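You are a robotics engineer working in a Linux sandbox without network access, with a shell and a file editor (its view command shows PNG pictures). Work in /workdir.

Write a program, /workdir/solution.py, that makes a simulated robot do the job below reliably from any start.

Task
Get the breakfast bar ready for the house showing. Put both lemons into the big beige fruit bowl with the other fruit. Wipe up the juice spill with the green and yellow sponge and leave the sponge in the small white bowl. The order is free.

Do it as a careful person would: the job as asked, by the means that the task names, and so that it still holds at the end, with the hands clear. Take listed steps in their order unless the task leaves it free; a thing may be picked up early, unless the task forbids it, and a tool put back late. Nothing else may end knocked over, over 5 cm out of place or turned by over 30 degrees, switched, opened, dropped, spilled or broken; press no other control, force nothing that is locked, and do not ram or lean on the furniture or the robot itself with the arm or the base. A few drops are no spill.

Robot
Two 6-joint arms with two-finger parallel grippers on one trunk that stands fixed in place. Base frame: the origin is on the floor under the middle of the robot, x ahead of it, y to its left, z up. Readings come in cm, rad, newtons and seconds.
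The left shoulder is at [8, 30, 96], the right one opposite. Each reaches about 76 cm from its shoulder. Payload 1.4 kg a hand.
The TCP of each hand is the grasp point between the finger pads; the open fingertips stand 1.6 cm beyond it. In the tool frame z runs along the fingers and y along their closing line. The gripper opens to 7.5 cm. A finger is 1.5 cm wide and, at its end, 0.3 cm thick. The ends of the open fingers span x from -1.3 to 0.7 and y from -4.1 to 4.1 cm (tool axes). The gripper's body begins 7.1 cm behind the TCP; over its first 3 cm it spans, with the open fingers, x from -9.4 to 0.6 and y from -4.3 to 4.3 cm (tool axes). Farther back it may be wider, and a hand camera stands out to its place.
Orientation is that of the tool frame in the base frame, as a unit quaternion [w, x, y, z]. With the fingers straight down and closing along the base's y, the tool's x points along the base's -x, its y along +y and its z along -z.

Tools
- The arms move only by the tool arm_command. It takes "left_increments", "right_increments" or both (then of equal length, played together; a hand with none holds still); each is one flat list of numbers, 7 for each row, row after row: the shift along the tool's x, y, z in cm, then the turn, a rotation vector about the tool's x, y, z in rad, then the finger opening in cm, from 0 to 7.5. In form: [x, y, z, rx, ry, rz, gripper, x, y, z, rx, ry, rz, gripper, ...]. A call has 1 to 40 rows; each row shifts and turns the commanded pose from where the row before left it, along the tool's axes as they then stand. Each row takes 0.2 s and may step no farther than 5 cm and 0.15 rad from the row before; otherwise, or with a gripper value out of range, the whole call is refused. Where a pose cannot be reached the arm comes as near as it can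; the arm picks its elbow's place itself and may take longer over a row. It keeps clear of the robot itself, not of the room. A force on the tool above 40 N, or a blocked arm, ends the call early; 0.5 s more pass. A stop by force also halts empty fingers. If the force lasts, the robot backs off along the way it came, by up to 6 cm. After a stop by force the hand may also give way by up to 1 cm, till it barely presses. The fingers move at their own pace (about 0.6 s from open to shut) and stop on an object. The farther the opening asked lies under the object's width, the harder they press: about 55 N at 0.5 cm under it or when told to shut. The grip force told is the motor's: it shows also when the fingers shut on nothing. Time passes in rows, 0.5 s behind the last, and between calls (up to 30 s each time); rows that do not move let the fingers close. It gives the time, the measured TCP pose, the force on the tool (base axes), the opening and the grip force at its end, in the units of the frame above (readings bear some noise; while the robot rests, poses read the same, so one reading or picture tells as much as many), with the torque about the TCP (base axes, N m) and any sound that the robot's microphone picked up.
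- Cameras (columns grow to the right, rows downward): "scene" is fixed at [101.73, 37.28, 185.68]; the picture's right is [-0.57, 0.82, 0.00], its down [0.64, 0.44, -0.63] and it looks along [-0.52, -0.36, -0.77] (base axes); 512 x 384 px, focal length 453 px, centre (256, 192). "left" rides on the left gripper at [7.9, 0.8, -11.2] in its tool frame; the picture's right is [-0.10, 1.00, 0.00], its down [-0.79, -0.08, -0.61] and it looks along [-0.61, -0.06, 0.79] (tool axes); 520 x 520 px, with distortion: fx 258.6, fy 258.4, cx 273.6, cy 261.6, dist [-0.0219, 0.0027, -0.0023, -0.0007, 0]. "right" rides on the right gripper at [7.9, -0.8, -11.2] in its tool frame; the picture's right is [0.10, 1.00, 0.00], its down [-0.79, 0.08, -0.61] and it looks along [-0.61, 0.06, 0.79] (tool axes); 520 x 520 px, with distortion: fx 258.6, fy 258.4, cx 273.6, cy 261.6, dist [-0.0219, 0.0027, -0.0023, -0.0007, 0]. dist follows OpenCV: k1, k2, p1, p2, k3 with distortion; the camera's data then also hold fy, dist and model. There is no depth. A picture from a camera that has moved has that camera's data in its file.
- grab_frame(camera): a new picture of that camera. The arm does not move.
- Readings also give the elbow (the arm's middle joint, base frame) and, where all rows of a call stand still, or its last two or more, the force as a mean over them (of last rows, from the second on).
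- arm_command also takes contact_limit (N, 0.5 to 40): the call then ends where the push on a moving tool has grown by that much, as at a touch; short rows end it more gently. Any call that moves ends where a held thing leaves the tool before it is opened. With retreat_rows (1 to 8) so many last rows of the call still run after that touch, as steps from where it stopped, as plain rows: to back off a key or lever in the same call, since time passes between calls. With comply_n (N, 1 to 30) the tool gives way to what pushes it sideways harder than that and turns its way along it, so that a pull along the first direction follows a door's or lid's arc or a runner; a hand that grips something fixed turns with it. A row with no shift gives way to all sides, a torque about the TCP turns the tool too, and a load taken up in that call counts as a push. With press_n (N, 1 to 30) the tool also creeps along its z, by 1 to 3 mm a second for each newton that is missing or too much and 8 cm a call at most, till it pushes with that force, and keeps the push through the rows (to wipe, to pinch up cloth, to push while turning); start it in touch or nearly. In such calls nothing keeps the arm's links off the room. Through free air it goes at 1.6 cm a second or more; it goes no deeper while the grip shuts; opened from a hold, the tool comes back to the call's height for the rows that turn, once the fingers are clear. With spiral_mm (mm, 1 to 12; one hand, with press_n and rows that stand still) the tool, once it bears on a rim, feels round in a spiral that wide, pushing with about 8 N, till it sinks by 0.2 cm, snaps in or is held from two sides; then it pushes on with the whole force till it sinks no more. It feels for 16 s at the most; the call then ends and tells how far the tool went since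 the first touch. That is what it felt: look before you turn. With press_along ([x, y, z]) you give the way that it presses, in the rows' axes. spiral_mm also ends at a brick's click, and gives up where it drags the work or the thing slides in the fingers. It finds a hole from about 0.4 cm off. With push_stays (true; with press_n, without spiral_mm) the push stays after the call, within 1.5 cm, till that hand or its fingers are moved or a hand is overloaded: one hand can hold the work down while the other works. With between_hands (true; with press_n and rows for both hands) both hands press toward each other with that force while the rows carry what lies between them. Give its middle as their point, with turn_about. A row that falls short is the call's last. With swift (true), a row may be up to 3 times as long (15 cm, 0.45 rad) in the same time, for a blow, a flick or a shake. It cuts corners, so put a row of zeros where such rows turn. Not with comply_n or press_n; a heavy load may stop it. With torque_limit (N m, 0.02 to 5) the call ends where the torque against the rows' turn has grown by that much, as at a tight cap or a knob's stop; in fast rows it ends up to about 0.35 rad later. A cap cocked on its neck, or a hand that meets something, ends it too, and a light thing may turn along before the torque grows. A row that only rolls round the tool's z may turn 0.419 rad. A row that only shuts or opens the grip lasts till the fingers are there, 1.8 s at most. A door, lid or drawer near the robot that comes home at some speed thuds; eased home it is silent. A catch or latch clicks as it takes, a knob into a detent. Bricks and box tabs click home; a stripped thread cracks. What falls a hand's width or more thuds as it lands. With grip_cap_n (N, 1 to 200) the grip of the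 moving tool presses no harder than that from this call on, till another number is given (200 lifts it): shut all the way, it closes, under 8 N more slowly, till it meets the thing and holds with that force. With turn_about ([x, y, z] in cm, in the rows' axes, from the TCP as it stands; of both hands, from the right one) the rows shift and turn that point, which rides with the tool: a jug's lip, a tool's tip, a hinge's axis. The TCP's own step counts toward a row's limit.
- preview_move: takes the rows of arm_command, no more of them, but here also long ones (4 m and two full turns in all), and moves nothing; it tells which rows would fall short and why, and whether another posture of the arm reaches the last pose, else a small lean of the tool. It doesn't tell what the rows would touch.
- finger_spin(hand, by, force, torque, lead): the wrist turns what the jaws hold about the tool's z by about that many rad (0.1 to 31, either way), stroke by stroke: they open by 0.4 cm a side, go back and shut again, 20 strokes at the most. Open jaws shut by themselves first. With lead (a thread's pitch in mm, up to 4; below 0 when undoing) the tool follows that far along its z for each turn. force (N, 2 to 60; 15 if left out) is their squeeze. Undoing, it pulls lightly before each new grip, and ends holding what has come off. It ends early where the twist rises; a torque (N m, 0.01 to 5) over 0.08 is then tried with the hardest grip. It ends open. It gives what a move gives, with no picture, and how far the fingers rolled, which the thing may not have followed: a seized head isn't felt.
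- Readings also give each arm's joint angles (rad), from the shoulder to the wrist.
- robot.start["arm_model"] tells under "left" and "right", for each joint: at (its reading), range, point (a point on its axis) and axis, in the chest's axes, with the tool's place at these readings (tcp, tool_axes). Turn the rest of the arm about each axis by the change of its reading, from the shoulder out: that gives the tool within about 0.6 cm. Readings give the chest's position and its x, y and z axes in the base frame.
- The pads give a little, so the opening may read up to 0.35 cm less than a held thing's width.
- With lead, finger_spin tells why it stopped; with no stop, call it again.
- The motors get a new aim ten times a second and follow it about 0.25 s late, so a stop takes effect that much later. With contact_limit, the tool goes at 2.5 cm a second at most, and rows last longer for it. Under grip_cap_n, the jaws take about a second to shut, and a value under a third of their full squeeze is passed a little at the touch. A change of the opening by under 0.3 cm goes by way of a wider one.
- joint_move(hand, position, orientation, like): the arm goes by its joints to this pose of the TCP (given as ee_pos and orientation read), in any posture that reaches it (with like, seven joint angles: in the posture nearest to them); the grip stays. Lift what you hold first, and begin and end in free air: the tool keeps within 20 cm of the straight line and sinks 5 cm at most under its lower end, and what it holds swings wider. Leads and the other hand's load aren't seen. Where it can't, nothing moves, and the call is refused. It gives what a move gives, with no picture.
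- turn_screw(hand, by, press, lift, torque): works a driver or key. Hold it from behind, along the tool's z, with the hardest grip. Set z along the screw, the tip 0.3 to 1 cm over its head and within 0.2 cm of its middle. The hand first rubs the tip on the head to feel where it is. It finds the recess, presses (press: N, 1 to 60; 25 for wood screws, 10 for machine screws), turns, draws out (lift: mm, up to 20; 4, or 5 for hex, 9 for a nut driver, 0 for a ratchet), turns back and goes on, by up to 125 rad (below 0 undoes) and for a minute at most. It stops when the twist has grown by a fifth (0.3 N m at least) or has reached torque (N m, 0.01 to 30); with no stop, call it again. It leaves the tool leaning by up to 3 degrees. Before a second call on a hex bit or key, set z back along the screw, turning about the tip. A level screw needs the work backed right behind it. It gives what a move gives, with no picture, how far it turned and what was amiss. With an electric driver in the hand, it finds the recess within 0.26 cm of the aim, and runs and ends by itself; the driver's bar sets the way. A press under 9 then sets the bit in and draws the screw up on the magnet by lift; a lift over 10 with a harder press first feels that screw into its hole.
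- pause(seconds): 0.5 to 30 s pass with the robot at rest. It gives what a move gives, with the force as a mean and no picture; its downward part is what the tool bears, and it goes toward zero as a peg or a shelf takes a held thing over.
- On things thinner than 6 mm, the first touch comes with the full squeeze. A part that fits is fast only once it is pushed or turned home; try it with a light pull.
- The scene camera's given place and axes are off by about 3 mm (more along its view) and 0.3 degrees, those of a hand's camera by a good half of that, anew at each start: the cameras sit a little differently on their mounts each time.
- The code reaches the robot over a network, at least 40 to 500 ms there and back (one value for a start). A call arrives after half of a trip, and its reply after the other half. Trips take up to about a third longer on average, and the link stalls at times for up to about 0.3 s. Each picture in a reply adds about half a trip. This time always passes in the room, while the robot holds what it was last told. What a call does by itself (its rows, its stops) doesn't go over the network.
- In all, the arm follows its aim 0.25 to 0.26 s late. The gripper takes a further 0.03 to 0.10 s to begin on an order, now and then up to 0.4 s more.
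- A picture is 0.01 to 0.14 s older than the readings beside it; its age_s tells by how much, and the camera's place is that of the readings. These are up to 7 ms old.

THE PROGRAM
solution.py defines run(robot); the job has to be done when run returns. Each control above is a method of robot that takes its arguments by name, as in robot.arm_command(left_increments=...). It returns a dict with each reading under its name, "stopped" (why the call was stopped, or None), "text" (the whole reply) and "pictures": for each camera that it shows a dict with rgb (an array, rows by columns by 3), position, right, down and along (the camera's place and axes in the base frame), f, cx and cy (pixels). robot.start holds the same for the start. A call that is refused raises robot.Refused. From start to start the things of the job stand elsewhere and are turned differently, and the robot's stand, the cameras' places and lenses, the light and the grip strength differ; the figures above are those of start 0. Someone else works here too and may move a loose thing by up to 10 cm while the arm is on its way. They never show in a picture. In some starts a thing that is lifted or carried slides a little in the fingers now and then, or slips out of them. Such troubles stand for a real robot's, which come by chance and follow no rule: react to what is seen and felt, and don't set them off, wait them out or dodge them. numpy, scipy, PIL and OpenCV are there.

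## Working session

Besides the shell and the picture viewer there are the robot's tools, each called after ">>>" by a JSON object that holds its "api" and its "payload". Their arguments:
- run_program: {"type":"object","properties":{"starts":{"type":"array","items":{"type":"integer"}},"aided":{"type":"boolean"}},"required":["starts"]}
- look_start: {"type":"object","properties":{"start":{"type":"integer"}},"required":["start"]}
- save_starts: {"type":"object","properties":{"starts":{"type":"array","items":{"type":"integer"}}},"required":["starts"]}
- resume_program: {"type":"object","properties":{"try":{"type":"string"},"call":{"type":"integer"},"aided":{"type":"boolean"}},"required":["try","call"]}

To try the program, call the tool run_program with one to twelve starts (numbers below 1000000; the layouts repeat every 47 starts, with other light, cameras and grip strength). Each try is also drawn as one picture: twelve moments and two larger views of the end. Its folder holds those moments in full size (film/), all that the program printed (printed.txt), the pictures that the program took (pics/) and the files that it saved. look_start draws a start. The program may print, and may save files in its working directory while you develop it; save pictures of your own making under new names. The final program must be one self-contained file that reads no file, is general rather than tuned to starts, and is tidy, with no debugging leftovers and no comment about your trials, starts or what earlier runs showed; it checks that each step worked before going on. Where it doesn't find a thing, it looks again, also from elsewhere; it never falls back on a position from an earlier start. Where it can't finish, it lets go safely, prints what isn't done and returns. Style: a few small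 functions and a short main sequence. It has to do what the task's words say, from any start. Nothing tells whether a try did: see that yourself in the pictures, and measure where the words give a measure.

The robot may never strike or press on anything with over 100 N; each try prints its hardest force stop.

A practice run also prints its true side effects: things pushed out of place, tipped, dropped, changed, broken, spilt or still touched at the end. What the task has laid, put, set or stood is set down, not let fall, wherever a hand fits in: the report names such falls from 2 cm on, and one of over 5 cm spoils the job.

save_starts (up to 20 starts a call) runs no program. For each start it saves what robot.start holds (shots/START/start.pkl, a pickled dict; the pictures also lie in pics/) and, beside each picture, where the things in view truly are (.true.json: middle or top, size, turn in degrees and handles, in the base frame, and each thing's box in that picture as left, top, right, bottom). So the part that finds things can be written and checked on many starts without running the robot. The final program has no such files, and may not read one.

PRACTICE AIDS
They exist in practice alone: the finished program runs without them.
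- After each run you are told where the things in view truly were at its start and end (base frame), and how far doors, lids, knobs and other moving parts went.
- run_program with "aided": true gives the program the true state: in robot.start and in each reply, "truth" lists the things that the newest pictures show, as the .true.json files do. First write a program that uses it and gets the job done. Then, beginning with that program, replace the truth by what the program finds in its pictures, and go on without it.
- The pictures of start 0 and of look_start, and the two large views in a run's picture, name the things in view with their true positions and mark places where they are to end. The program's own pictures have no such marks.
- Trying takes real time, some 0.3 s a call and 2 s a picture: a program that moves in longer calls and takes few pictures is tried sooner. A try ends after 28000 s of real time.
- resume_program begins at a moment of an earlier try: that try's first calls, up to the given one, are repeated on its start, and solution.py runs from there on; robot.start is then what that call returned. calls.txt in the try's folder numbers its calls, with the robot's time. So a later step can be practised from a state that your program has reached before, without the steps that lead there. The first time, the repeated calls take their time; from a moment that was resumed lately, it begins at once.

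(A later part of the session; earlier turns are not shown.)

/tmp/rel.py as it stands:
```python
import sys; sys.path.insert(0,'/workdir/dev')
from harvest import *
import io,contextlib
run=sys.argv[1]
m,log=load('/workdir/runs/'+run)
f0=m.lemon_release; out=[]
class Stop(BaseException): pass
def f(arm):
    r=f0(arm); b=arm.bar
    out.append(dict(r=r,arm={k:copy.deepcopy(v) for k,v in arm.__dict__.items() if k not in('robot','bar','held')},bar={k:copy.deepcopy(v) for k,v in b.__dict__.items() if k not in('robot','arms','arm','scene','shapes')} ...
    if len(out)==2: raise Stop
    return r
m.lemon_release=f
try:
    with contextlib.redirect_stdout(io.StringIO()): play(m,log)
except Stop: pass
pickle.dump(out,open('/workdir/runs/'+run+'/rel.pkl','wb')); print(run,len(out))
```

```bash
cd /workdir; for d in runs/053_*; do echo $d $(grep -E "Trouble|NOT DONE|left over" $d/printed.txt|tr '\n' ';'); grep -A2 hollows $d/printed.txt | grep -v '^--' | awk 'NR%3!=2' | cut -c1-120; done; python dev/descent.py 053
```

```text
runs/053_start135088 left over 0 13 0;
    hollows [[-12.2, -1.2, 11.2], [-10.2, 7.8, 12.1], [-4.0, -11.2, 10.9], [0.0, -0.5, 10.2], [2.0, 10.8, 9.1], [7.2, -6
    plan 0.49 0.51 [ 57.66  21.21 102.99] y [0.36 0.92 0.14] z [ 0.58 -0.1  -0.81] gap 0.91
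    hollows [[-12.2, -1.2, 11.2], [-10.0, 7.8, 12.0], [-5.5, -1.2, 12.8], [-3.8, 4.2, 12.9], [-2.5, -5.0, 12.9], [-4.2, 
    plan 0.33 0.34 [ 47.33  29.23 105.02] y [0.54 0.83 0.13] z [ 0.48 -0.18 -0.86] gap 0.95
runs/053_start154772 left over 0 2 0;
    hollows [[-10.5, 7.8, 12.5], [-12.2, -0.8, 11.4], [1.8, 10.8, 9.1], [0.2, 0.7, 10.2], [-4.2, -11.0, 10.4], [9.5, 0.0
    plan 1.2 1.49 [ 56.58   8.91 105.83] y [0.4  0.91 0.12] z [ 0.69 -0.21 -0.69] gap 0.69
    hollows [[-12.2, -1.2, 11.1], [-6.5, 12.2, 14.4], [2.5, 11.0, 9.7], [0.0, 0.2, 9.9], [-3.8, -11.2, 10.6], [9.8, 0.2,
    plan 2.45 2.76 [ 61.45  14.37 107.25] y [0.66 0.7  0.27] z [ 0.67 -0.39 -0.63] gap 0.68
runs/053_start195335 left over 0 0 0;
    hollows [[-9.8, 7.5, 11.1], [-11.8, -1.2, 10.6], [3.0, 10.2, 8.8], [0.2, -0.2, 10.2], [-3.2, -11.5, 10.7], [10.2, -0
    plan 2.6 4.35 [ 62.81   7.91 105.47] y [0.3  0.94 0.16] z [ 0.83 -0.18 -0.53] gap 0.24
    hollows [[-11.8, -1.5, 10.5], [-6.0, 12.2, 13.9], [3.2, 10.5, 9.5], [0.0, 0.0, 10.1], [-3.2, -11.5, 10.8], [10.2, -0
    plan 2.02 3.63 [ 66.79  13.64 106.81] y [0.51 0.81 0.29] z [ 0.8  -0.33 -0.5 ] gap 0.27
runs/053_start2021 left over 0 6 0;
    hollows [[-10.5, 7.0, 11.8], [-12.0, -1.2, 10.8], [1.5, 10.8, 9.1], [0.0, 0.0, 10.0], [-4.0, -11.5, 11.0], [9.8, 0.0
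    plan 1.01 1.61 [ 56.45   6.65 105.29] y [0.25 0.95 0.16] z [ 0.78 -0.1  -0.62] gap 0.55
    hollows [[-7.0, 12.0, 14.3], [-12.0, -1.2, 10.8], [2.5, 10.8, 9.3], [0.0, 0.0, 10.0], [-3.5, -11.5, 10.8], [9.8, 0.0
    plan 2.43 3.37 [ 60.02  12.5  107.71] y [0.24 0.96 0.13] z [ 0.8  -0.12 -0.59] gap 0.44
runs/053_start223974 left over 0 4 0;
    hollows [[-10.2, 8.0, 12.4], [-12.0, -1.2, 11.0], [2.0, 10.8, 9.1], [0.2, 0.2, 10.2], [-4.0, -11.5, 11.0], [9.8, 0.0
    plan 1.17 2.03 [ 58.6    4.01 105.98] y [0.24 0.94 0.24] z [ 0.82 -0.06 -0.57] gap 0.47
    hollows [[-12.2, -1.2, 11.1], [2.5, 11.0, 9.8], [0.5, 0.2, 10.2], [-3.8, -11.2, 10.7], [10.0, 0.2, 8.0], [7.8, -6.7,
    plan 1.16 3.71 [ 55.81  -6.48 104.46] y [ 0.46  0.8  -0.39] z [ 0.55 -0.6  -0.58] gap 0.08
runs/053_start260077 left over 0 1 0;
    hollows [[-10.2, 7.8, 12.1], [-12.2, -1.2, 11.2], [2.0, 10.2, 8.4], [1.0, 5.8, 11.3], [-0.5, -0.2, 9.9], [-4.2, -11.
    plan 0.56 0.57 [ 46.87   9.72 104.94] y [0.49 0.87 0.12] z [ 0.5  -0.17 -0.85] gap 0.93
    hollows [[-6.2, 12.0, 13.6], [-12.0, -1.5, 10.8], [3.0, 10.2, 9.0], [-0.2, 0.0, 10.2], [-3.8, -11.5, 11.0], [9.8, -0
    plan 1.01 1.32 [ 44.7   -0.86 104.1 ] y [ 0.06  0.93 -0.37] z [ 0.44 -0.36 -0.82] gap 0.68
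runs/053_start283249 Trouble: the spill cannot be reached with this hold; left over 0 3 3; left over 0 3 1;
    hollows [[-10.0, 7.3, 11.5], [-12.0, -1.2, 11.0], [2.5, 10.5, 9.0], [0.0, -0.2, 10.1], [-3.8, -11.2, 10.7], [9.8, -0
    plan 0.9 1.3 [ 53.94   8.96 104.55] y [ 0.13  0.98 -0.17] z [ 0.65 -0.21 -0.73] gap 0.64
    hollows [[-10.0, 7.8, 11.7], [-12.0, -7.0, 14.2], [2.5, 10.5, 9.0], [0.0, -0.2, 10.2], [-3.2, -11.5, 10.8], [7.8, -6
    plan 0.49 0.74 [ 56.11  18.4  104.98] y [0.37 0.91 0.18] z [ 0.64 -0.11 -0.76] gap 0.71
runs/053_start32 left over 0 0 0;
    hollows [[-10.0, 7.2, 11.5], [-11.8, -1.8, 10.7], [2.5, 10.2, 8.7], [0.0, -0.2, 10.3], [-3.5, -11.8, 11.1], [7.2, -6
    plan 0.78 1.07 [ 56.72  12.45 104.89] y [0.36 0.93 0.12] z [ 0.67 -0.16 -0.73] gap 0.69
    hollows [[-11.8, -1.2, 10.6], [3.0, 10.2, 8.8], [0.8, 0.2, 10.4], [-3.2, -11.5, 10.7], [10.2, -0.5, 8.3], [8.0, -6.2
    plan 0.5 2.91 [ 54.57   4.62 103.73] y [ 0.24  0.95 -0.22] z [ 0.62 -0.32 -0.72] gap 0.11
runs/053_start33 Trouble: there is no room in the fruit bowl; left over 0 3 0;
    hollows [[-13.0, 3.2, 13.2], [-11.0, 7.0, 12.9], [1.2, 10.8, 9.0], [-0.5, 0.2, 10.7], [-4.0, -11.0, 10.5], [9.5, 0.5
    plan 1.14 1.23 [ 57.04   9.08 106.49] y [0.28 0.95 0.11] z [ 0.76 -0.15 -0.63] gap 0.83
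    hollows [[1.5, 11.0, 9.4], [0.2, 0.2, 10.2], [-4.0, -11.2, 10.9], [9.8, 0.2, 7.8], [7.2, -6.8, 7.9]]
    
    hollows [[-12.8, -2.5, 12.4], [-1.0, 4.0, 4.3], [-1.0, 3.7, 4.3], [-0.8, 3.7, 4.3], [2.0, 11.0, 9.5], [-3.2, -11.2, 
    plan 1.39 2.19 [ 54.99  -1.24 105.53] y [ 0.33  0.85 -0.41] z [ 0.58 -0.53 -0.62] gap 0.48
runs/053_start34 left over 0 0 0;
    hollows [[-10.8, 7.5, 12.6], [-12.8, -1.5, 12.3], [1.8, 10.5, 8.7], [-0.2, -0.5, 10.1], [-4.2, -11.5, 11.1], [9.8, 0
    plan 0.95 1.05 [ 56.93  14.22 105.95] y [0.47 0.87 0.12] z [ 0.64 -0.24 -0.73] gap 0.82
    hollows [[-12.2, -1.5, 11.2], [2.2, 10.5, 8.9], [0.2, -0.5, 9.7], [-4.0, -11.5, 11.0], [7.2, -7.0, 8.1], [10.0, -0.2
    plan 0.4 1.34 [ 55.01   5.06 104.79] y [ 0.18  0.97 -0.17] z [ 0.64 -0.24 -0.73] gap 0.44
runs/053_start413329 left over 0 19 0;
    hollows [[-10.0, 7.5, 11.4], [-11.8, -1.2, 10.4], [2.5, 11.0, 9.7], [-0.5, 1.0, 10.4], [-3.2, -11.5, 10.7], [10.0, 0
    plan 2.25 2.98 [ 57.3    2.84 105.28] y [0.4  0.9  0.15] z [ 0.77 -0.24 -0.59] gap 0.51
    hollows [[-6.2, 12.2, 14.1], [-11.8, -1.2, 10.4], [2.8, 10.8, 9.4], [-0.2, 0.8, 10.4], [-3.2, -11.5, 10.7], [10.0, 0
    plan 2.25 3.43 [ 61.23   8.54 107.4 ] y [0.65 0.74 0.17] z [ 0.71 -0.51 -0.49] gap 0.39
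runs/053_start858804 left over 0 145 145; left over 0 125 125; left over 0 0 0;
    hollows [[-9.8, 7.5, 11.1], [-11.5, -2.0, 10.2], [2.8, 10.5, 9.1], [0.5, 0.2, 10.3], [-2.8, -11.5, 10.6], [10.2, -0.
    plan 1.25 2.05 [ 54.9   -1.59 103.76] y [ 0.46  0.74 -0.49] z [ 0.44 -0.67 -0.6 ] gap 0.48
    hollows [[-9.8, 7.7, 11.4], [-12.0, -7.0, 14.2], [2.8, 10.5, 9.1], [0.5, 0.2, 10.3], [-3.0, -11.8, 10.9], [10.2, -0.
    plan 2.37 2.97 [ 55.6   -5.63 107.26] y [ 0.6   0.76 -0.25] z [ 0.59 -0.63 -0.5 ] gap 0.55
053_start135088  lem [0.91] down 0.9(+0.8,3N) 0.4(+0.4,4N) 0.4(+0.4,1N) | up 1.0(-1.0,13N) 0.2(-0.2,10N) 0.3(+0.3,7N) 0.9(+0.9,7N) 0.0(-0.0,14N)
053_start135088  lem [0.95] down 0.4(+0.4,3N) 0.1(-0.1,9N) | up 0.3(-0.1,6N) 0.6(+0.5,6N) 0.1(-0.0,7N)
053_start154772  lem [0.69] down 0.8(+0.8,5N) 0.2(-0.2,2N) | up 0.3(+0.3,9N) 0.2(+0.1,5N) 1.1(+1.0,2N) 0.1(+0.1,1N)
053_start154772  lem [0.68] down 1.6(+1.6,4N) 0.1(-0.1,9N) | up 0.8(-0.6,5N) 0.2(-0.1,3N) 0.2(+0.2,8N) 0.9(+0.8,13N) 0.5(-0.5,8N)
053_start195335  lem [0.24] down 0.2(+0.1,2N) | up 1.2(-1.1,2N) 0.4(-0.4,8N) 0.3(+0.3,7N) 0.6(+0.6,5N) 0.5(+0.4,3N) 0.5(+0.5,9N)
053_start195335  lem [0.27] down 0.8(+0.8,10N) 0.5(+0.3,11N) 0.5(-0.2,9N) | up 2.0(-1.9,16N) 0.1(-0.0,2N) 0.3(+0.2,15N) 0.6(+0.6,5N) 0.1(+0.0,11N)
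053_start2021    lem [0.55] down 0.5(+0.5,7N) 0.3(+0.3,5N) 0.4(+0.4,4N) | up 1.2(-1.1,3N) 0.1(+0.1,13N) 0.8(+0.7,13N) 0.5(+0.4,11N) 0.1(-0.1,13N)
053_start2021    lem [0.44] down 0.3(+0.3,2N) 0.3(-0.3,11N) 0.3(-0.3,4N) | up 0.6(-0.5,1N) 0.4(+0.4,12N) 0.9(+0.7,9N) 0.4(+0.3,5N) 0.2(-0.1,9N)
053_start223974  lem [0.47] down 1.1(+1.1,3N) 0.2(-0.1,0N) | up 1.2(-1.0,14N) 0.2(-0.1,3N) 0.7(+0.7,7N) 0.8(+0.6,10N) 0.2(+0.2,10N) 0.1(-0.0,7N)
053_start223974  lem [0.08] down 0.5(+0.4,1N) 0.1(+0.0,5N) | up 1.5(-1.3,15N) 0.6(+0.4,3N) 1.2(+0.9,5N) 0.6(+0.2,11N) 0.5(+0.5,3N) 0.2(-0.2,8N)
053_start260077  lem [0.93] down 0.2(+0.2,7N) | up 0.4(+0.3,11N) 0.2(+0.1,1N) 0.7(+0.7,2N) 0.5(-0.5,2N) 0.2(-0.2,2N)
053_start260077  lem [0.68] down 0.4(+0.3,7N) 0.3(+0.2,8N) 0.3(+0.2,1N) | up 0.9(-0.9,10N) 0.3(-0.3,5N) 0.7(+0.7,3N) 1.1(+1.1,5N) 0.3(-0.1,9N)
053_start283249  lem [0.64] down 0.5(+0.5,6N) 0.2(-0.2,2N) | up 0.8(-0.7,11N) 0.1(+0.1,10N) 1.0(+0.9,2N) 0.1(+0.1,6N)
053_start283249  lem [0.71] down 0.2(+0.2,5N) | up 0.7(+0.7,12N) 0.5(+0.4,2N) 0.4(+0.3,12N) 0.3(+0.0,11N)
053_start32      lem [0.69] down 0.4(+0.3,8N) 0.4(+0.4,2N) 0.4(-0.4,8N) | up 0.4(-0.0,5N) 0.2(-0.1,8N) 0.6(+0.6,4N) 0.5(+0.5,2N) 0.9(-0.9,8N)
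053_start32      lem [0.11] down 0.9(+0.9,4N) 0.4(+0.3,5N) 0.4(+0.4,2N) | up 2.2(-2.2,13N) 0.9(-0.6,3N) 0.4(-0.2,3N) 1.2(+1.2,7N) 0.1(-0.0,10N)
053_start33      lem [0.83] down 0.7(+0.7,2N) 0.2(-0.2,1N) | up 1.0(-0.8,6N) 0.5(+0.5,6N) 0.2(+0.1,11N) 0.9(+0.8,14N) 0.1(+0.1,9N)
053_start33      lem [0.85] down 0.8(+0.7,8N) 0.3(-0.3,3N) | up 0.4(+0.4,3N) 0.2(+0.2,2N) 0.2(-0.2,3N)
053_start33      lem [0.48] down 0.6(+0.6,3N) 0.3(+0.0,7N) 0.2(+0.0,4N) | up 1.0(-0.9,4N) 0.4(-0.3,6N) 0.2(+0.2,6N) 1.5(+1.2,14N) 0.5(+0.4,10N) 0.3(-0.3,4N)
053_start34      lem [0.82] down 0.7(+0.6,7N) 0.1(+0.1,5N) 0.2(+0.2,5N) | up 0.5(-0.5,4N) 0.4(+0.4,6N) 0.7(+0.7,15N) 0.2(+0.1,14N)
053_start34      lem [0.44] down 1.1(+1.1,4N) 0.2(-0.2,8N) | up 0.2(-0.2,14N) 0.8(+0.7,7N) 0.1(+0.0,8N)
053_start413329  lem [0.51] down 0.4(+0.4,6N) 0.3(+0.3,5N) 0.2(+0.2,4N) | up 1.6(-1.6,6N) 0.5(+0.4,10N) 0.6(+0.5,3N) 0.5(+0.5,6N) 0.5(+0.5,1N)
053_start413329  lem [0.39] down 0.6(+0.6,1N) 0.3(+0.0,3N) 0.3(+0.1,3N) | up 1.3(-1.2,2N) 0.5(+0.5,2N) 0.3(-0.2,3N)
053_start858804  lem [0.48] down 1.5(+1.4,9N) 0.9(+0.8,8N) 1.4(-1.4,3N) | up 2.1(-2.0,7N) 0.8(+0.8,1N) 0.3(+0.3,8N) 1.1(+0.8,7N) 0.6(+0.5,7N) 0.3(-0.3,11N)
053_start858804  lem [0.55] down 0.5(+0.5,5N) 0.2(-0.1,7N) | up 1.3(-1.2,4N) 0.3(+0.3,12N) 0.4(-0.2,3N) 0.4(+0.4,11N) 0.6(+0.6,10N)
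lem first down [0.60860496 0.82589346 1.08529728 1.57047763] first up [0.95890563 1.26257673 1.82597147 2.20755521]
spo first down [0.17714987 0.34561383 0.44123511 0.48176758] first up [1.25364758 1.5634029  1.59134858 1.60838428]
```

```bash
cd /workdir; (echo 053_start195335 053_start413329 053_start858804 053_start154772 053_start2021 053_start223974 | xargs -n1 -P2 python /tmp/rel.py)
```

```text
053_start413329 2
053_start195335 2
053_start858804 2
053_start154772 2
053_start2021 2
053_start223974 2
```

View /workdir/runs/053_start858804/film.png

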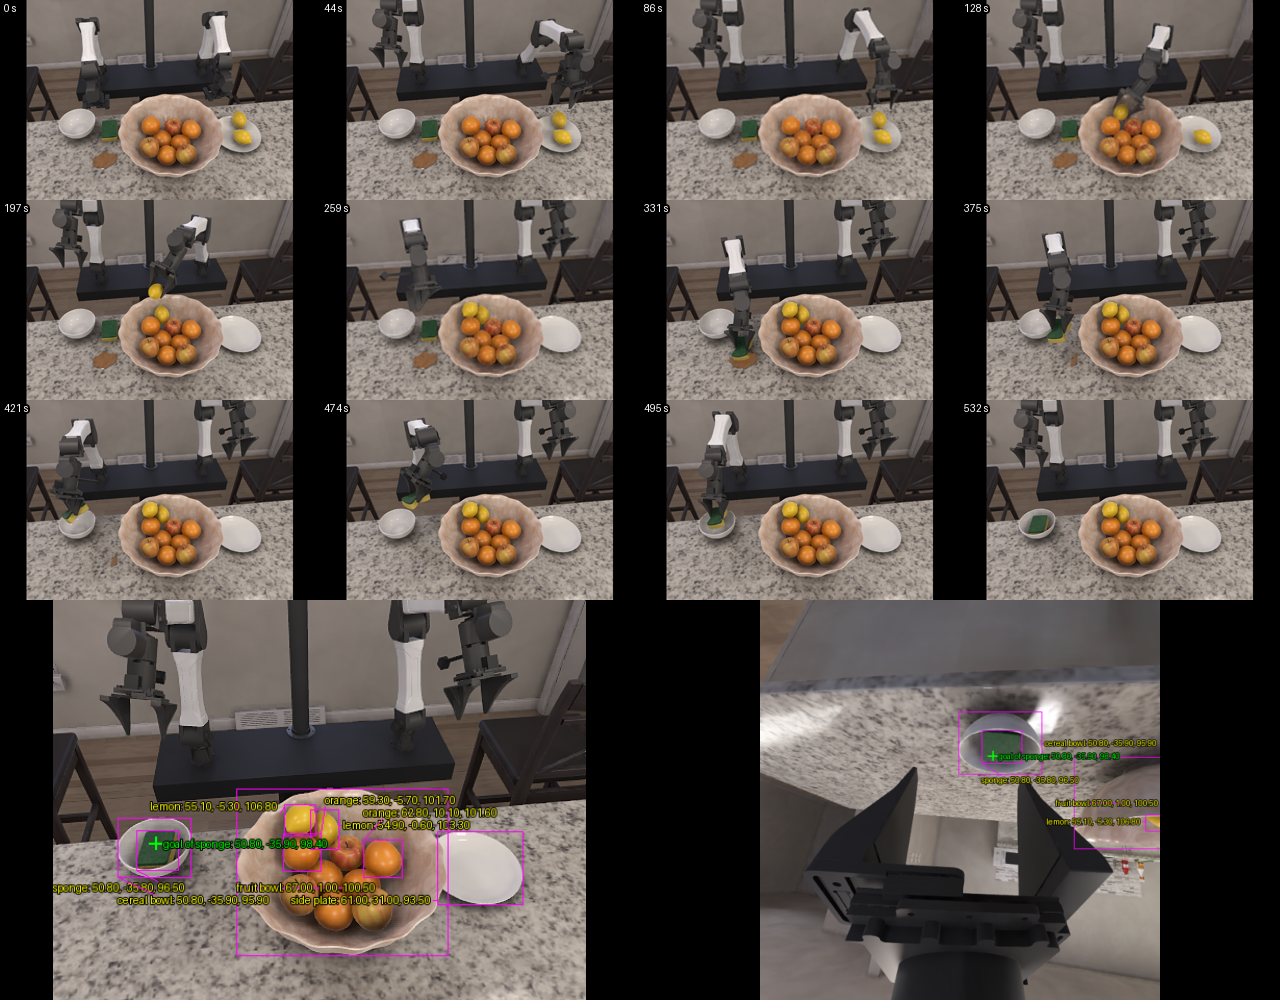

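```bash
cd /workdir; cp dev/main.py dev/old/main_053.py; wc -l dev/main.py; sed -n 1,420p dev/main.py
```

```text
1211 dev/main.py
"""Put both lemons into the fruit bowl, wipe up the juice, leave the sponge in the small bowl.

Lengths are in cm and angles in rad. A pose is a 4 x 4 matrix, a ball is (x, y, z, radius).
Each arm learns its own joint errors by matching the granite's grain between its hand camera
and the scene camera. Every move is checked against a model of what stands on the bar.
"""
import re
from collections import namedtuple
from contextlib import suppress
from functools import lru_cache

import cv2
import numpy as np
from scipy import ndimage
from scipy.linalg import block_diag
from scipy.optimize import least_squares
from scipy.spatial.distance import cdist
from scipy.spatial.transform import Rotation

norm = np.linalg.norm

# The bar's height and the sizes of the things; a dish is its wall as (radius, height).
TOP = 92.5
WALLS = {
    "fruit bowl": np.array([(0, 1.1), (5.4, 1.2), (10.5, 4), (13, 6.5), (15.4, 10), (17, 13.3), (18.2, 15.7)]),
    "small bowl": np.array([(0, 0.5), (3, 0.6), (4.9, 1.7), (6.4, 4), (7.35, 6.7)]),
    "plate": np.array([(0, 0.3), (5, 0.4), (9.9, 1.9)]),
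}
FRUIT_RADIUS = 3.65
FRUIT_GIVE = 0.3  # how far the fruit in the bowl may be nudged
LEMON_RADIUS = 2.9
SPONGE_HALF = np.array([4.65, 3.15, 1.58])
POOR_HOLD = 4  # the cost of a wipe that misses a good part of the spill

# The arm's joints are base, shoulder, elbow, wrist pitch, wrist yaw and roll.
UPPER_ARM, FOREARM, ELBOW_BEND, WRIST = 26.41, 25.23, 0.239, 7.37
WRIST_TO_TCP = np.array([4.41, 0, 16.64])
JOINT_MIN = np.array([-2.0, -1.4, 0.45, -1.5, -1.4, -2.0])
JOINT_MAX = np.array([2.0, 2.0, 2.9, 1.52, 1.4, 2.0])
JOINT_PLAY = np.array([0.003, 0.002, 0.002, 0.004, 0.005, 0.005])
CAMERA = np.array([7.9, 0, -11.2])
FINGERS_DOWN = np.diag([-1.0, 1, -1])
OPEN = 7.5

UP = np.array([0, 0, 1.0])
RING = np.array([(np.cos(a), np.sin(a), 0) for a in np.arange(48) * np.pi / 24])


class Trouble(Exception):
    """A step that did not work."""


class Missing(Trouble):
    """A thing that is nowhere to be seen."""


# ---------------------------------------------------------------- geometry

def pose(position, axes=np.eye(3)):
    position = np.asarray(position, float)
    result = np.zeros(np.broadcast_shapes(position.shape[:-1], axes.shape[:-2]) + (4, 4))
    result[..., :3, :3], result[..., :3, 3], result[..., 3, 3] = axes, position, 1
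    return result


def turn(order, angles):
    return Rotation.from_euler(order, angles).as_matrix()


def placed(poses, points):
    """Points or balls given in a pose's own frame, in the outer frame."""
    moved = points[:, :3] @ poses[..., :3, :3].swapaxes(-1, -2) + poses[..., None, :3, 3]
    return np.concatenate([moved, np.broadcast_to(points[:, 3:], moved.shape[:-2] + points[:, 3:].shape)], -1)


def backed(poses, distance):
    """Tool poses drawn back by a distance, half upward and half along the fingers."""
    return pose(distance * unit(UP - poses[..., :3, 2])) @ poses


def ways_in(poses):
    return np.array([backed(poses, distance) for distance in (0, 2, 4, 7)])


def grid(*axes):
    return np.stack(np.meshgrid(*axes, indexing="ij"), -1).reshape(-1, len(axes)).astype(float)


def span(half, step):
    return np.arange(-int(half / step), int(half / step) + 1) * step


def unit(vectors):
    return vectors / (norm(vectors, axis=-1, keepdims=True) + 1e-9)


def lack(values, wanted):
    return np.maximum(wanted - values, 0)


def cheapest(costs, trouble):
    """The indices of the choices with a finite cost, cheapest first."""
    if not np.isfinite(costs).any():
        raise Trouble(trouble)
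    return np.argsort(costs)[:np.isfinite(costs).sum()]


def barred(impossible):
    return np.where(impossible, np.inf, 0)


def main_parts(mask, least_share):
    """The connected parts of a mask that each make up more than a share of it."""
    labels, _ = ndimage.label(mask)
    return mask & (np.bincount(labels.ravel())[labels] > least_share * mask.sum())


@lru_cache
def wall_table(name):
    """Distances to a dish's wall by height and radius, in steps of 1 mm."""
    corners = np.rint(10 * WALLS[name]).astype(np.int32)
    return ndimage.distance_transform_edt(cv2.polylines(np.ones((400, 400), np.uint8), [corners], False, 0)) / 10 - 0.3


def wall_distance(name, offsets):
    """Distance to a dish's wall from points given relative to the middle of its foot."""
    cells = np.rint(10 * np.array([offsets[..., 2], np.hypot(offsets[..., 0], offsets[..., 1])]))
    return wall_table(name)[tuple(cells.clip(0, 399).astype(int))]


# What is picked up: its half sizes, points of its skin, balls that fill it, and the opening asked to hold it.
Shape = namedtuple("Shape", "name half skin balls grip")


def lemon_shape():
    profile = [(0.3, 2.85), (1, 2.8), (1.8, 2.5), (2.5, 2), (3.2, 1.3), (3.6, 0.6), (4, 0.3)]
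    skin = np.vstack([RING[::3, ::-1] * radius + [side * x, 0, 0] for side in (-1, 1) for x, radius in profile])
    return Shape("lemon", skin.max(0), skin, np.array([(0, 0, 0, LEMON_RADIUS), (-1.4, 0, 0, 2.3), (1.4, 0, 0, 2.3)]), 0.0)


def sponge_shape(half):
    skin = np.vstack([grid([-1, 1], [-1, 1], [-1, 1]) * (half - cut) for cut in ([0.5, 0, 0], [0, 0.5, 0])])
    balls = grid(*(np.linspace(1.45 - size, size - 1.45, round(size / 1.55)) for size in half), [1.55])
    return Shape("sponge", half, skin, balls, 1.3 * half[1])


def hand_balls(opening):
    """The fingers, gripper body, wrist and hand camera in the tool frame."""
    finger = np.array([(0.3, 0.2, 1.2, 0.4), (-0.9, 0.2, 1.2, 0.4), (0, 0.45, -0.5, 0.6), (-1.3, 0.3, -0.5, 0.5),
                       (-0.2, 0.7, -2.2, 0.8), (-2, 0.5, -2.2, 0.6), (-0.4, 0.95, -4, 1), (-2.7, 0.6, -4, 0.8),
                       (-0.5, 1.2, -6, 1.2), (-3.5, 0.9, -6, 1.1), (-7, 0.8, -7, 1.2), (0.3, 1.15, -2.9, 0.4),
                       (0.3, 1.65, -4.6, 0.4), (0.3, 2.1, -6.4, 0.4)]) + [0, opening / 2, 0, 0]
    body = grid([-1.1, -4.4, -7.8], [-2.8, 0, 2.8], [-8.6], [1.9])
    wrist = [(-4.4, 0, -12.5, 3.3), (-4.4, 0, -17, 3.5)]
    camera = [(1, 0, -11.5, 1.1), (3, 0, -11.5, 1.1), (5, 0, -11.7, 1.1), (8.5, 0, -12, 2.4)]
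    return np.vstack([finger, finger * [1, -1, 1, 1], body, wrist, camera])


def links(q):
    """Shoulder, elbow, forearm's root, both wrist joints and the wrist's motor, relative to the arm's base."""
    upper, fore, wrist = np.moveaxis(q[..., 1:4].cumsum(-1), -1, 0)
    reach, height, points = 2.0, 0.0, []
    for length, angle in ((0, upper), (UPPER_ARM, upper), (FOREARM * np.sin(ELBOW_BEND), fore - np.pi / 2),
                          (FOREARM * np.cos(ELBOW_BEND), fore), (WRIST, wrist), (6, wrist - np.pi / 2)):
        reach, height = reach + length * np.sin(angle), height + length * np.cos(angle)
        points.append(np.stack([reach * np.cos(q[..., 0]), reach * np.sin(q[..., 0]), height], -1))
    return np.array(points)


def forward(q):
    """Tool poses relative to the arm's base for joint angles."""
    flat = q.reshape(-1, 6)
    axes = turn("Z", flat[:, :1]) @ turn("YXZ", np.c_[flat[:, 1:4].sum(1) - np.pi, flat[:, 4:]]) @ FINGERS_DOWN
    return pose(links(flat)[4] + axes @ WRIST_TO_TCP, axes).reshape(q.shape[:-1] + (4, 4))


def inverse(poses):
    """Joint angles for tool poses; the elbow comes out nearly straight where a pose is too far."""
    x, y, z = np.moveaxis(poses[..., :3, 3] - poses[..., :3, :3] @ WRIST_TO_TCP, -1, 0)
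    base = np.arctan2(y, x)
    level = (poses[..., 0, :3] + 1j * poses[..., 1, :3]) * np.exp(-1j * base)[..., None]
    pitch = np.pi - np.arctan2(level[..., 2].real, -poses[..., 2, 2])
    wrist = z + 1j * (np.hypot(x, y) - 2) - WRIST * np.exp(1j * pitch)
    elbow = np.arccos(np.clip((abs(wrist) ** 2 - UPPER_ARM ** 2 - FOREARM ** 2) / (2 * UPPER_ARM * FOREARM), -1, 0.987))
    shoulder = np.angle(wrist / (UPPER_ARM + FOREARM * np.exp(1j * elbow)))
    yaw, roll = np.arcsin(level[..., 2].imag.clip(-1, 1)), np.arctan2(-level[..., 0].imag, level[..., 1].imag)
    return np.stack([base, shoulder, elbow + ELBOW_BEND, pitch - shoulder - elbow - ELBOW_BEND, yaw, roll], -1)


# ---------------------------------------------------------------- pictures

class View:
    """A picture with its camera, its colour masks and its edges."""

    def __init__(self, picture):
        f = picture["f"]
        self.lens = np.array([[f, 0, picture["cx"]], [0, picture.get("fy", f), picture["cy"]], [0, 0, 1]])
        axes = np.array([picture["right"], picture["down"], picture["along"]]).T
        self.pose = pose(picture["position"], Rotation.from_matrix(axes).as_matrix())
        self.rgb = cv2.undistort(picture["rgb"], self.lens, np.array(picture.get("dist", [0.0] * 5)))
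        self.free = np.pad(np.ones(np.subtract(self.rgb.shape[:2], 4), np.uint8), 2)
        _, tint, light = cv2.split(cv2.cvtColor(self.rgb, cv2.COLOR_RGB2HSV))
        pale = tint <= max(70, np.percentile(tint, 60))
        grey = np.median(self.rgb[pale & (light >= np.median(light))], 0)
        even = cv2.GaussianBlur((self.rgb / np.maximum(grey, 1)).astype(np.float32), (0, 0), 0.7)
        self.masks = colour_masks(even)
        slope = (cv2.Sobel(even, -1, 1, 0) + 1j * cv2.Sobel(even, -1, 0, 1)) / 8
        self.edges = (ndimage.gaussian_filter((slope ** 2).sum(-1), 1)
                      / (ndimage.gaussian_filter((abs(slope) ** 2).sum(-1), 1) + 0.002))

    @property
    def eye(self):
        return self.pose[:3, 3]

    def project(self, points):
        seen = (points - self.eye) @ (self.pose[:3, :3] @ self.lens.T)
        return seen[..., :2] / np.maximum(seen[..., 2:], 1e-3)

    def rays(self, pixels):
        return unit(np.insert(pixels, 2, 1, -1) @ (self.pose[:3, :3] @ np.linalg.inv(self.lens)).T)

    def on_counter(self, pixels):
        rays = self.rays(pixels)
        return self.eye + rays * (TOP - self.eye[2]) / np.minimum(rays[..., 2:], -1e-3)

    def at(self, image, points):
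        """An image's values where the points appear; zero outside the picture."""
        pixels = np.rint(self.project(points)).astype(int)
        within = ((pixels >= 0) & (pixels < image.shape[1::-1])).all(-1)
        return image[pixels[..., 1] * within, pixels[..., 0] * within] * within

    def sees(self, bar, points):
        return (self.at(self.free, points) > 0) & ~bar.hides(self.eye, points)

    def blank_out(self, balls):
        depths = (balls[:, :3] - self.eye) @ self.pose[:3, 2]
        for pixel, radius, depth in zip(self.project(balls[:, :3]), balls[:, 3], depths):
            if depth > radius + 3.5:
                cv2.circle(self.free, pixel.astype(int).tolist(), int(self.lens[0, 0] * radius / depth) + 4, 0, -1)
        return self

    def edge_fit(self, curves):
        """For each point of closed curves, how well an edge runs along it (-1 to 1)."""
        pixels = self.project(curves) @ [1, 1j]
        heading = np.angle(np.roll(pixels, 1, -1) - np.roll(pixels, -1, -1))
        return -(self.at(self.edges, curves) * np.exp(-2j * heading)).real


def colour_masks(even):
    """Masks of the things in a picture that is balanced on the grey of the room."""
    hue, tint, light = cv2.split(cv2.cvtColor(even, cv2.COLOR_RGB2HSV))

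    def colour(first, last, least_tint, least_light):
        return (hue > first) & (hue < last) & (tint > least_tint) & (light > least_light)

    green = ndimage.binary_opening(colour(100, 175, 0.25, 0.15), iterations=2)
    sponge = ndimage.binary_propagation(green, mask=colour(42, 175, 0.25, 0.12) | colour(100, 175, 0.1, 0.3))
    yellow = ndimage.binary_opening(colour(42, 175, 0.35, 0.2))
    juice = ndimage.binary_dilation(colour(15, 38, 0.24, 0.3))
    warmth = ndimage.gaussian_filter(np.log((even[..., 0] + 0.1) / (even[..., 2] + 0.1)), 1.2)
    film = (warmth > 0.12) & (ndimage.white_tophat(warmth, 25) > 0.1)
    off_sponge = ~ndimage.binary_dilation(yellow, iterations=4)
    white = (ndimage.morphological_gradient(light, 5) < 0.12) & (tint < 0.2) & (light > 0.45)
    return {"sponge": ndimage.binary_fill_holes(sponge | yellow),
            "lemon": ndimage.binary_fill_holes(colour(39, 65, 0.4, 0.2) & ~sponge),
            "fruit": ndimage.binary_fill_holes(tint > 0.36),
            "spill": juice & off_sponge, "smear": (juice | film) & off_sponge,
            "granite": (cv2.cornerMinEigenVal(light, 5) > 0.00015) & (tint < 0.15) & (light > 0.5),
            "glare": (light > 1.2) & (tint < 0.24),
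            "fruit bowl": colour(0, 40, 0.06, 0.6), "small bowl": white | sponge | yellow, "plate": white}


def grain(rgb, size):
    grey = np.log(cv2.cvtColor(rgb, cv2.COLOR_RGB2GRAY).astype(np.float32) + 20)
    return (cv2.GaussianBlur(grey, (0, 0), size) - cv2.GaussianBlur(grey, (0, 0), 4 * size)).clip(-0.15, 0.15)


def match_grain(bar, view, search, half=26):
    """Points of the counter as the scene camera has them, and their pixels in a hand's picture."""
    ground = view.on_counter(np.indices(view.free.shape, float)[::-1].transpose(1, 2, 0))
    expected = grain(cv2.remap(bar.scene.rgb, bar.scene.project(ground).astype(np.float32), None, cv2.INTER_CUBIC), 2)
    actual = np.pad(grain(view.rgb, 2), search)
    near = norm(ground - view.eye, axis=-1) < 3.5 * (view.eye[2] - TOP)
    pairs, spots = [], grid(*(range(half, size - half, 20) for size in near.shape)).astype(int)
    points = ground[tuple(spots.T)]
    for v, u in spots[view.sees(bar, points) & bar.scene.sees(bar, points)]:
        patch = expected[v - half:v + half + 1, u - half:u + half + 1]
        if near[v, u] and patch.std() > 0.01:
            window = actual[v - half:v + half + 2 * search + 1, u - half:u + half + 2 * search + 1]
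            _, score, _, best = cv2.minMaxLoc(cv2.matchTemplate(window, patch, cv2.TM_CCOEFF_NORMED))
            if score > 0.55 and 0 < min(best) and max(best) < 2 * search:
                pairs.append([(u, v), (u + best[0] - search, v + best[1] - search)])
    if len(pairs) < 25:
        return None
    pairs = np.array(pairs, float)
    pairs = pairs[cv2.findHomography(pairs[:, 0], pairs[:, 1], cv2.RANSAC, 2.5)[1].ravel() > 0]
    return (view.on_counter(pairs[:, 0]), pairs[:, 1]) if len(pairs) >= 25 else None


def counter_edge(scene):
    """The line that best parts the speckled counter top from the floor, as (inward normal, offset)."""
    points = bar_grid([0], 1.0)
    votes = scene.at((ndimage.uniform_filter(1.0 * scene.masks["granite"], 15) > 0.6) - 0.35, points)
    angles, offsets = grid(span(0.4, 0.02), np.arange(20, 60)).T
    lines = np.array([np.cos(angles), np.sin(angles), offsets])
    return lines[:, (votes @ (points[:, :2] @ lines[:2] > offsets)).argmax()]


# ---------------------------------------------------------------- the bar

class Bar:
    """The counter, the places of the things on it as last seen, and the arms at it."""

    def __init__(self, robot):
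        self.robot = robot
        self.scene = View(robot.start["pictures"]["scene"])
        self.edge = counter_edge(self.scene)
        self.arms = [Arm(robot, self, name) for name in ("right", "left")]
        self.dishes = {}
        self.shapes = {"lemon": lemon_shape(), "sponge": sponge_shape(SPONGE_HALF)}
        self.loose = {"lemon": [], "sponge": []}
        self.fruit = np.zeros((0, 4))
        self.spill = np.zeros((0, 3))
        self.last_seen = {}
        self.laid = []  # where lemons were let go in the fruit bowl, the last one first
        self.wiped = []  # the spill as it was before each wipe
        self.floor = TOP + 7  # the hands stay above this till the bar has been surveyed

    def clearance(self, balls, floor=True):
        """The least gap between each set of balls and the things, with or without the counter."""
        points, fruit = balls[..., :3].reshape(-1, 3), self.fruit - [0, 0, 0, FRUIT_GIVE]
        things = np.vstack([fruit] + [placed(at, self.shapes[name].balls) for name in self.loose for at in self.loose[name]])
        gaps = [points[:, 2] - floor * self.floor, (cdist(things[:, :3], points) - things[:, 3:]).min(0, initial=99)]
        gaps += [wall_distance(name, points - foot) for name, foot in self.dishes.items()]
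        return (np.min(gaps, 0).reshape(balls.shape[:-1]) - balls[..., 3]).min(-1)

    def headroom(self, balls):
        """How far each set of balls stays above anything that may stand unseen on the counter."""
        return (balls[..., 2] - balls[..., 3]).min(-1) - TOP - (7 if "fruit bowl" in self.dishes else 17)

    def inland(self, points):
        """How far points lie beyond the counter's near edge."""
        return points[..., :2] @ self.edge[:2] - self.edge[2]

    def inside(self, name, points):
        offsets, wall = points - self.dishes[name], WALLS[name]
        return norm(offsets[..., :2], axis=-1) < np.interp(offsets[..., 2], wall[1:, 1], wall[1:, 0])

    def hides(self, eye, points):
        """Whether a dish's wall lies between the eye and each point."""
        hidden = np.zeros(np.broadcast_shapes(eye.shape, points.shape)[:-1], bool)
        for name in self.dishes:
            within = self.inside(name, points)
            hidden |= within & (points[..., 2] < TOP + 0.2)
            for height in WALLS[name][2:, 1]:
                part = ((TOP + height - points[..., 2:]) / np.maximum(eye[..., 2:] - points[..., 2:], 0.1)).clip(0, 1)
                hidden |= self.inside(name, points + part * (eye - points)) != within
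        return hidden

    def scene_view(self):
        view = View(self.robot.grab_frame(camera="scene")["pictures"]["scene"])
        for arm in self.arms:
            view.blank_out(arm.limbs(arm.q)).blank_out(arm.body(arm.tool()))
        return view

    def use(self, arm):
        """Make an arm the working one; the other gets out of its way."""
        if arm is not self.arm:
            self.arm.park()
            self.arm = arm

    def look_at(self, point, radius=10, count=2):
        """Pictures of a place by the scene camera and by the hand that is nearer or holds something."""
        if not self.arm.held:
            self.use(min(self.arms, key=lambda arm: norm(point - arm.base) - 10 * (arm is self.arm)))
        return self.arm.look_at(point, radius, count) + [self.scene_view()]


# ---------------------------------------------------------------- the arms

class Arm:
    """One arm: its calibrated kinematics, its moves, its camera and what it holds."""

    def __init__(self, robot, bar, name):
        self.robot, self.bar, self.name = robot, bar, name
        self.side = 1 if name == "left" else -1
        self.base = np.add(robot.start["chest position"], [6, 30 * self.side, 0])
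        self.errors = np.zeros(18)  # joint offsets, base shift, camera shift on its mount, present joint play
        self.doubt = np.diag([0.015, 0.015, 0.015, 0.07, 0.03, 0.07, 2.5, 2.5, 0.7, 0.12, 0.12, 0.2]) ** 2
        self.grip = OPEN
        self.held = self.hold = self.taken_at = None  # a shape, its pose in the tool frame, the grasp's pose
        self.read(robot.start)

    @property
    def calibrated(self):
        return self.doubt[5, 5] < 0.02 ** 2

    def read(self, reply):
        j = reply[self.name + "_joint angles"]
        self.q = np.array([-self.side * j[0], j[1], j[3], j[4], self.side * (j[5] - np.pi / 2), self.side * j[6]])
        self.opening = reply[self.name + "_opening"]
        self.gripping = self.opening > 1 and reply[self.name + "_grasp_force"] > 2

    def tool(self, q=None):
        q = self.q if q is None else q
        return pose(self.base + self.errors[6:9]) @ forward(q + self.errors[:6] + self.errors[12:])

    def distance(self, goal):
        return norm((goal - self.tool())[:3, 3])

    def joints(self, poses):
        return inverse(pose(-self.base - self.errors[6:9]) @ poses) - self.errors[:6] - self.errors[12:]

    def reaches(self, poses, spare=1.0):
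        """Whether each pose lies within the joints' ranges and keeps the camera off the upper arm."""
        q, margin = self.joints(poses), spare * np.array([0, 0, 0.15, 0.05, 0, 0.03])
        camera = placed(poses, CAMERA[None])[..., 0, :] - self.base
        outward = camera[..., 0] * np.cos(q[..., 0]) + camera[..., 1] * np.sin(q[..., 0]) - 2
        off_upper_arm = outward * np.cos(q[..., 1]) - camera[..., 2] * np.sin(q[..., 1])
```

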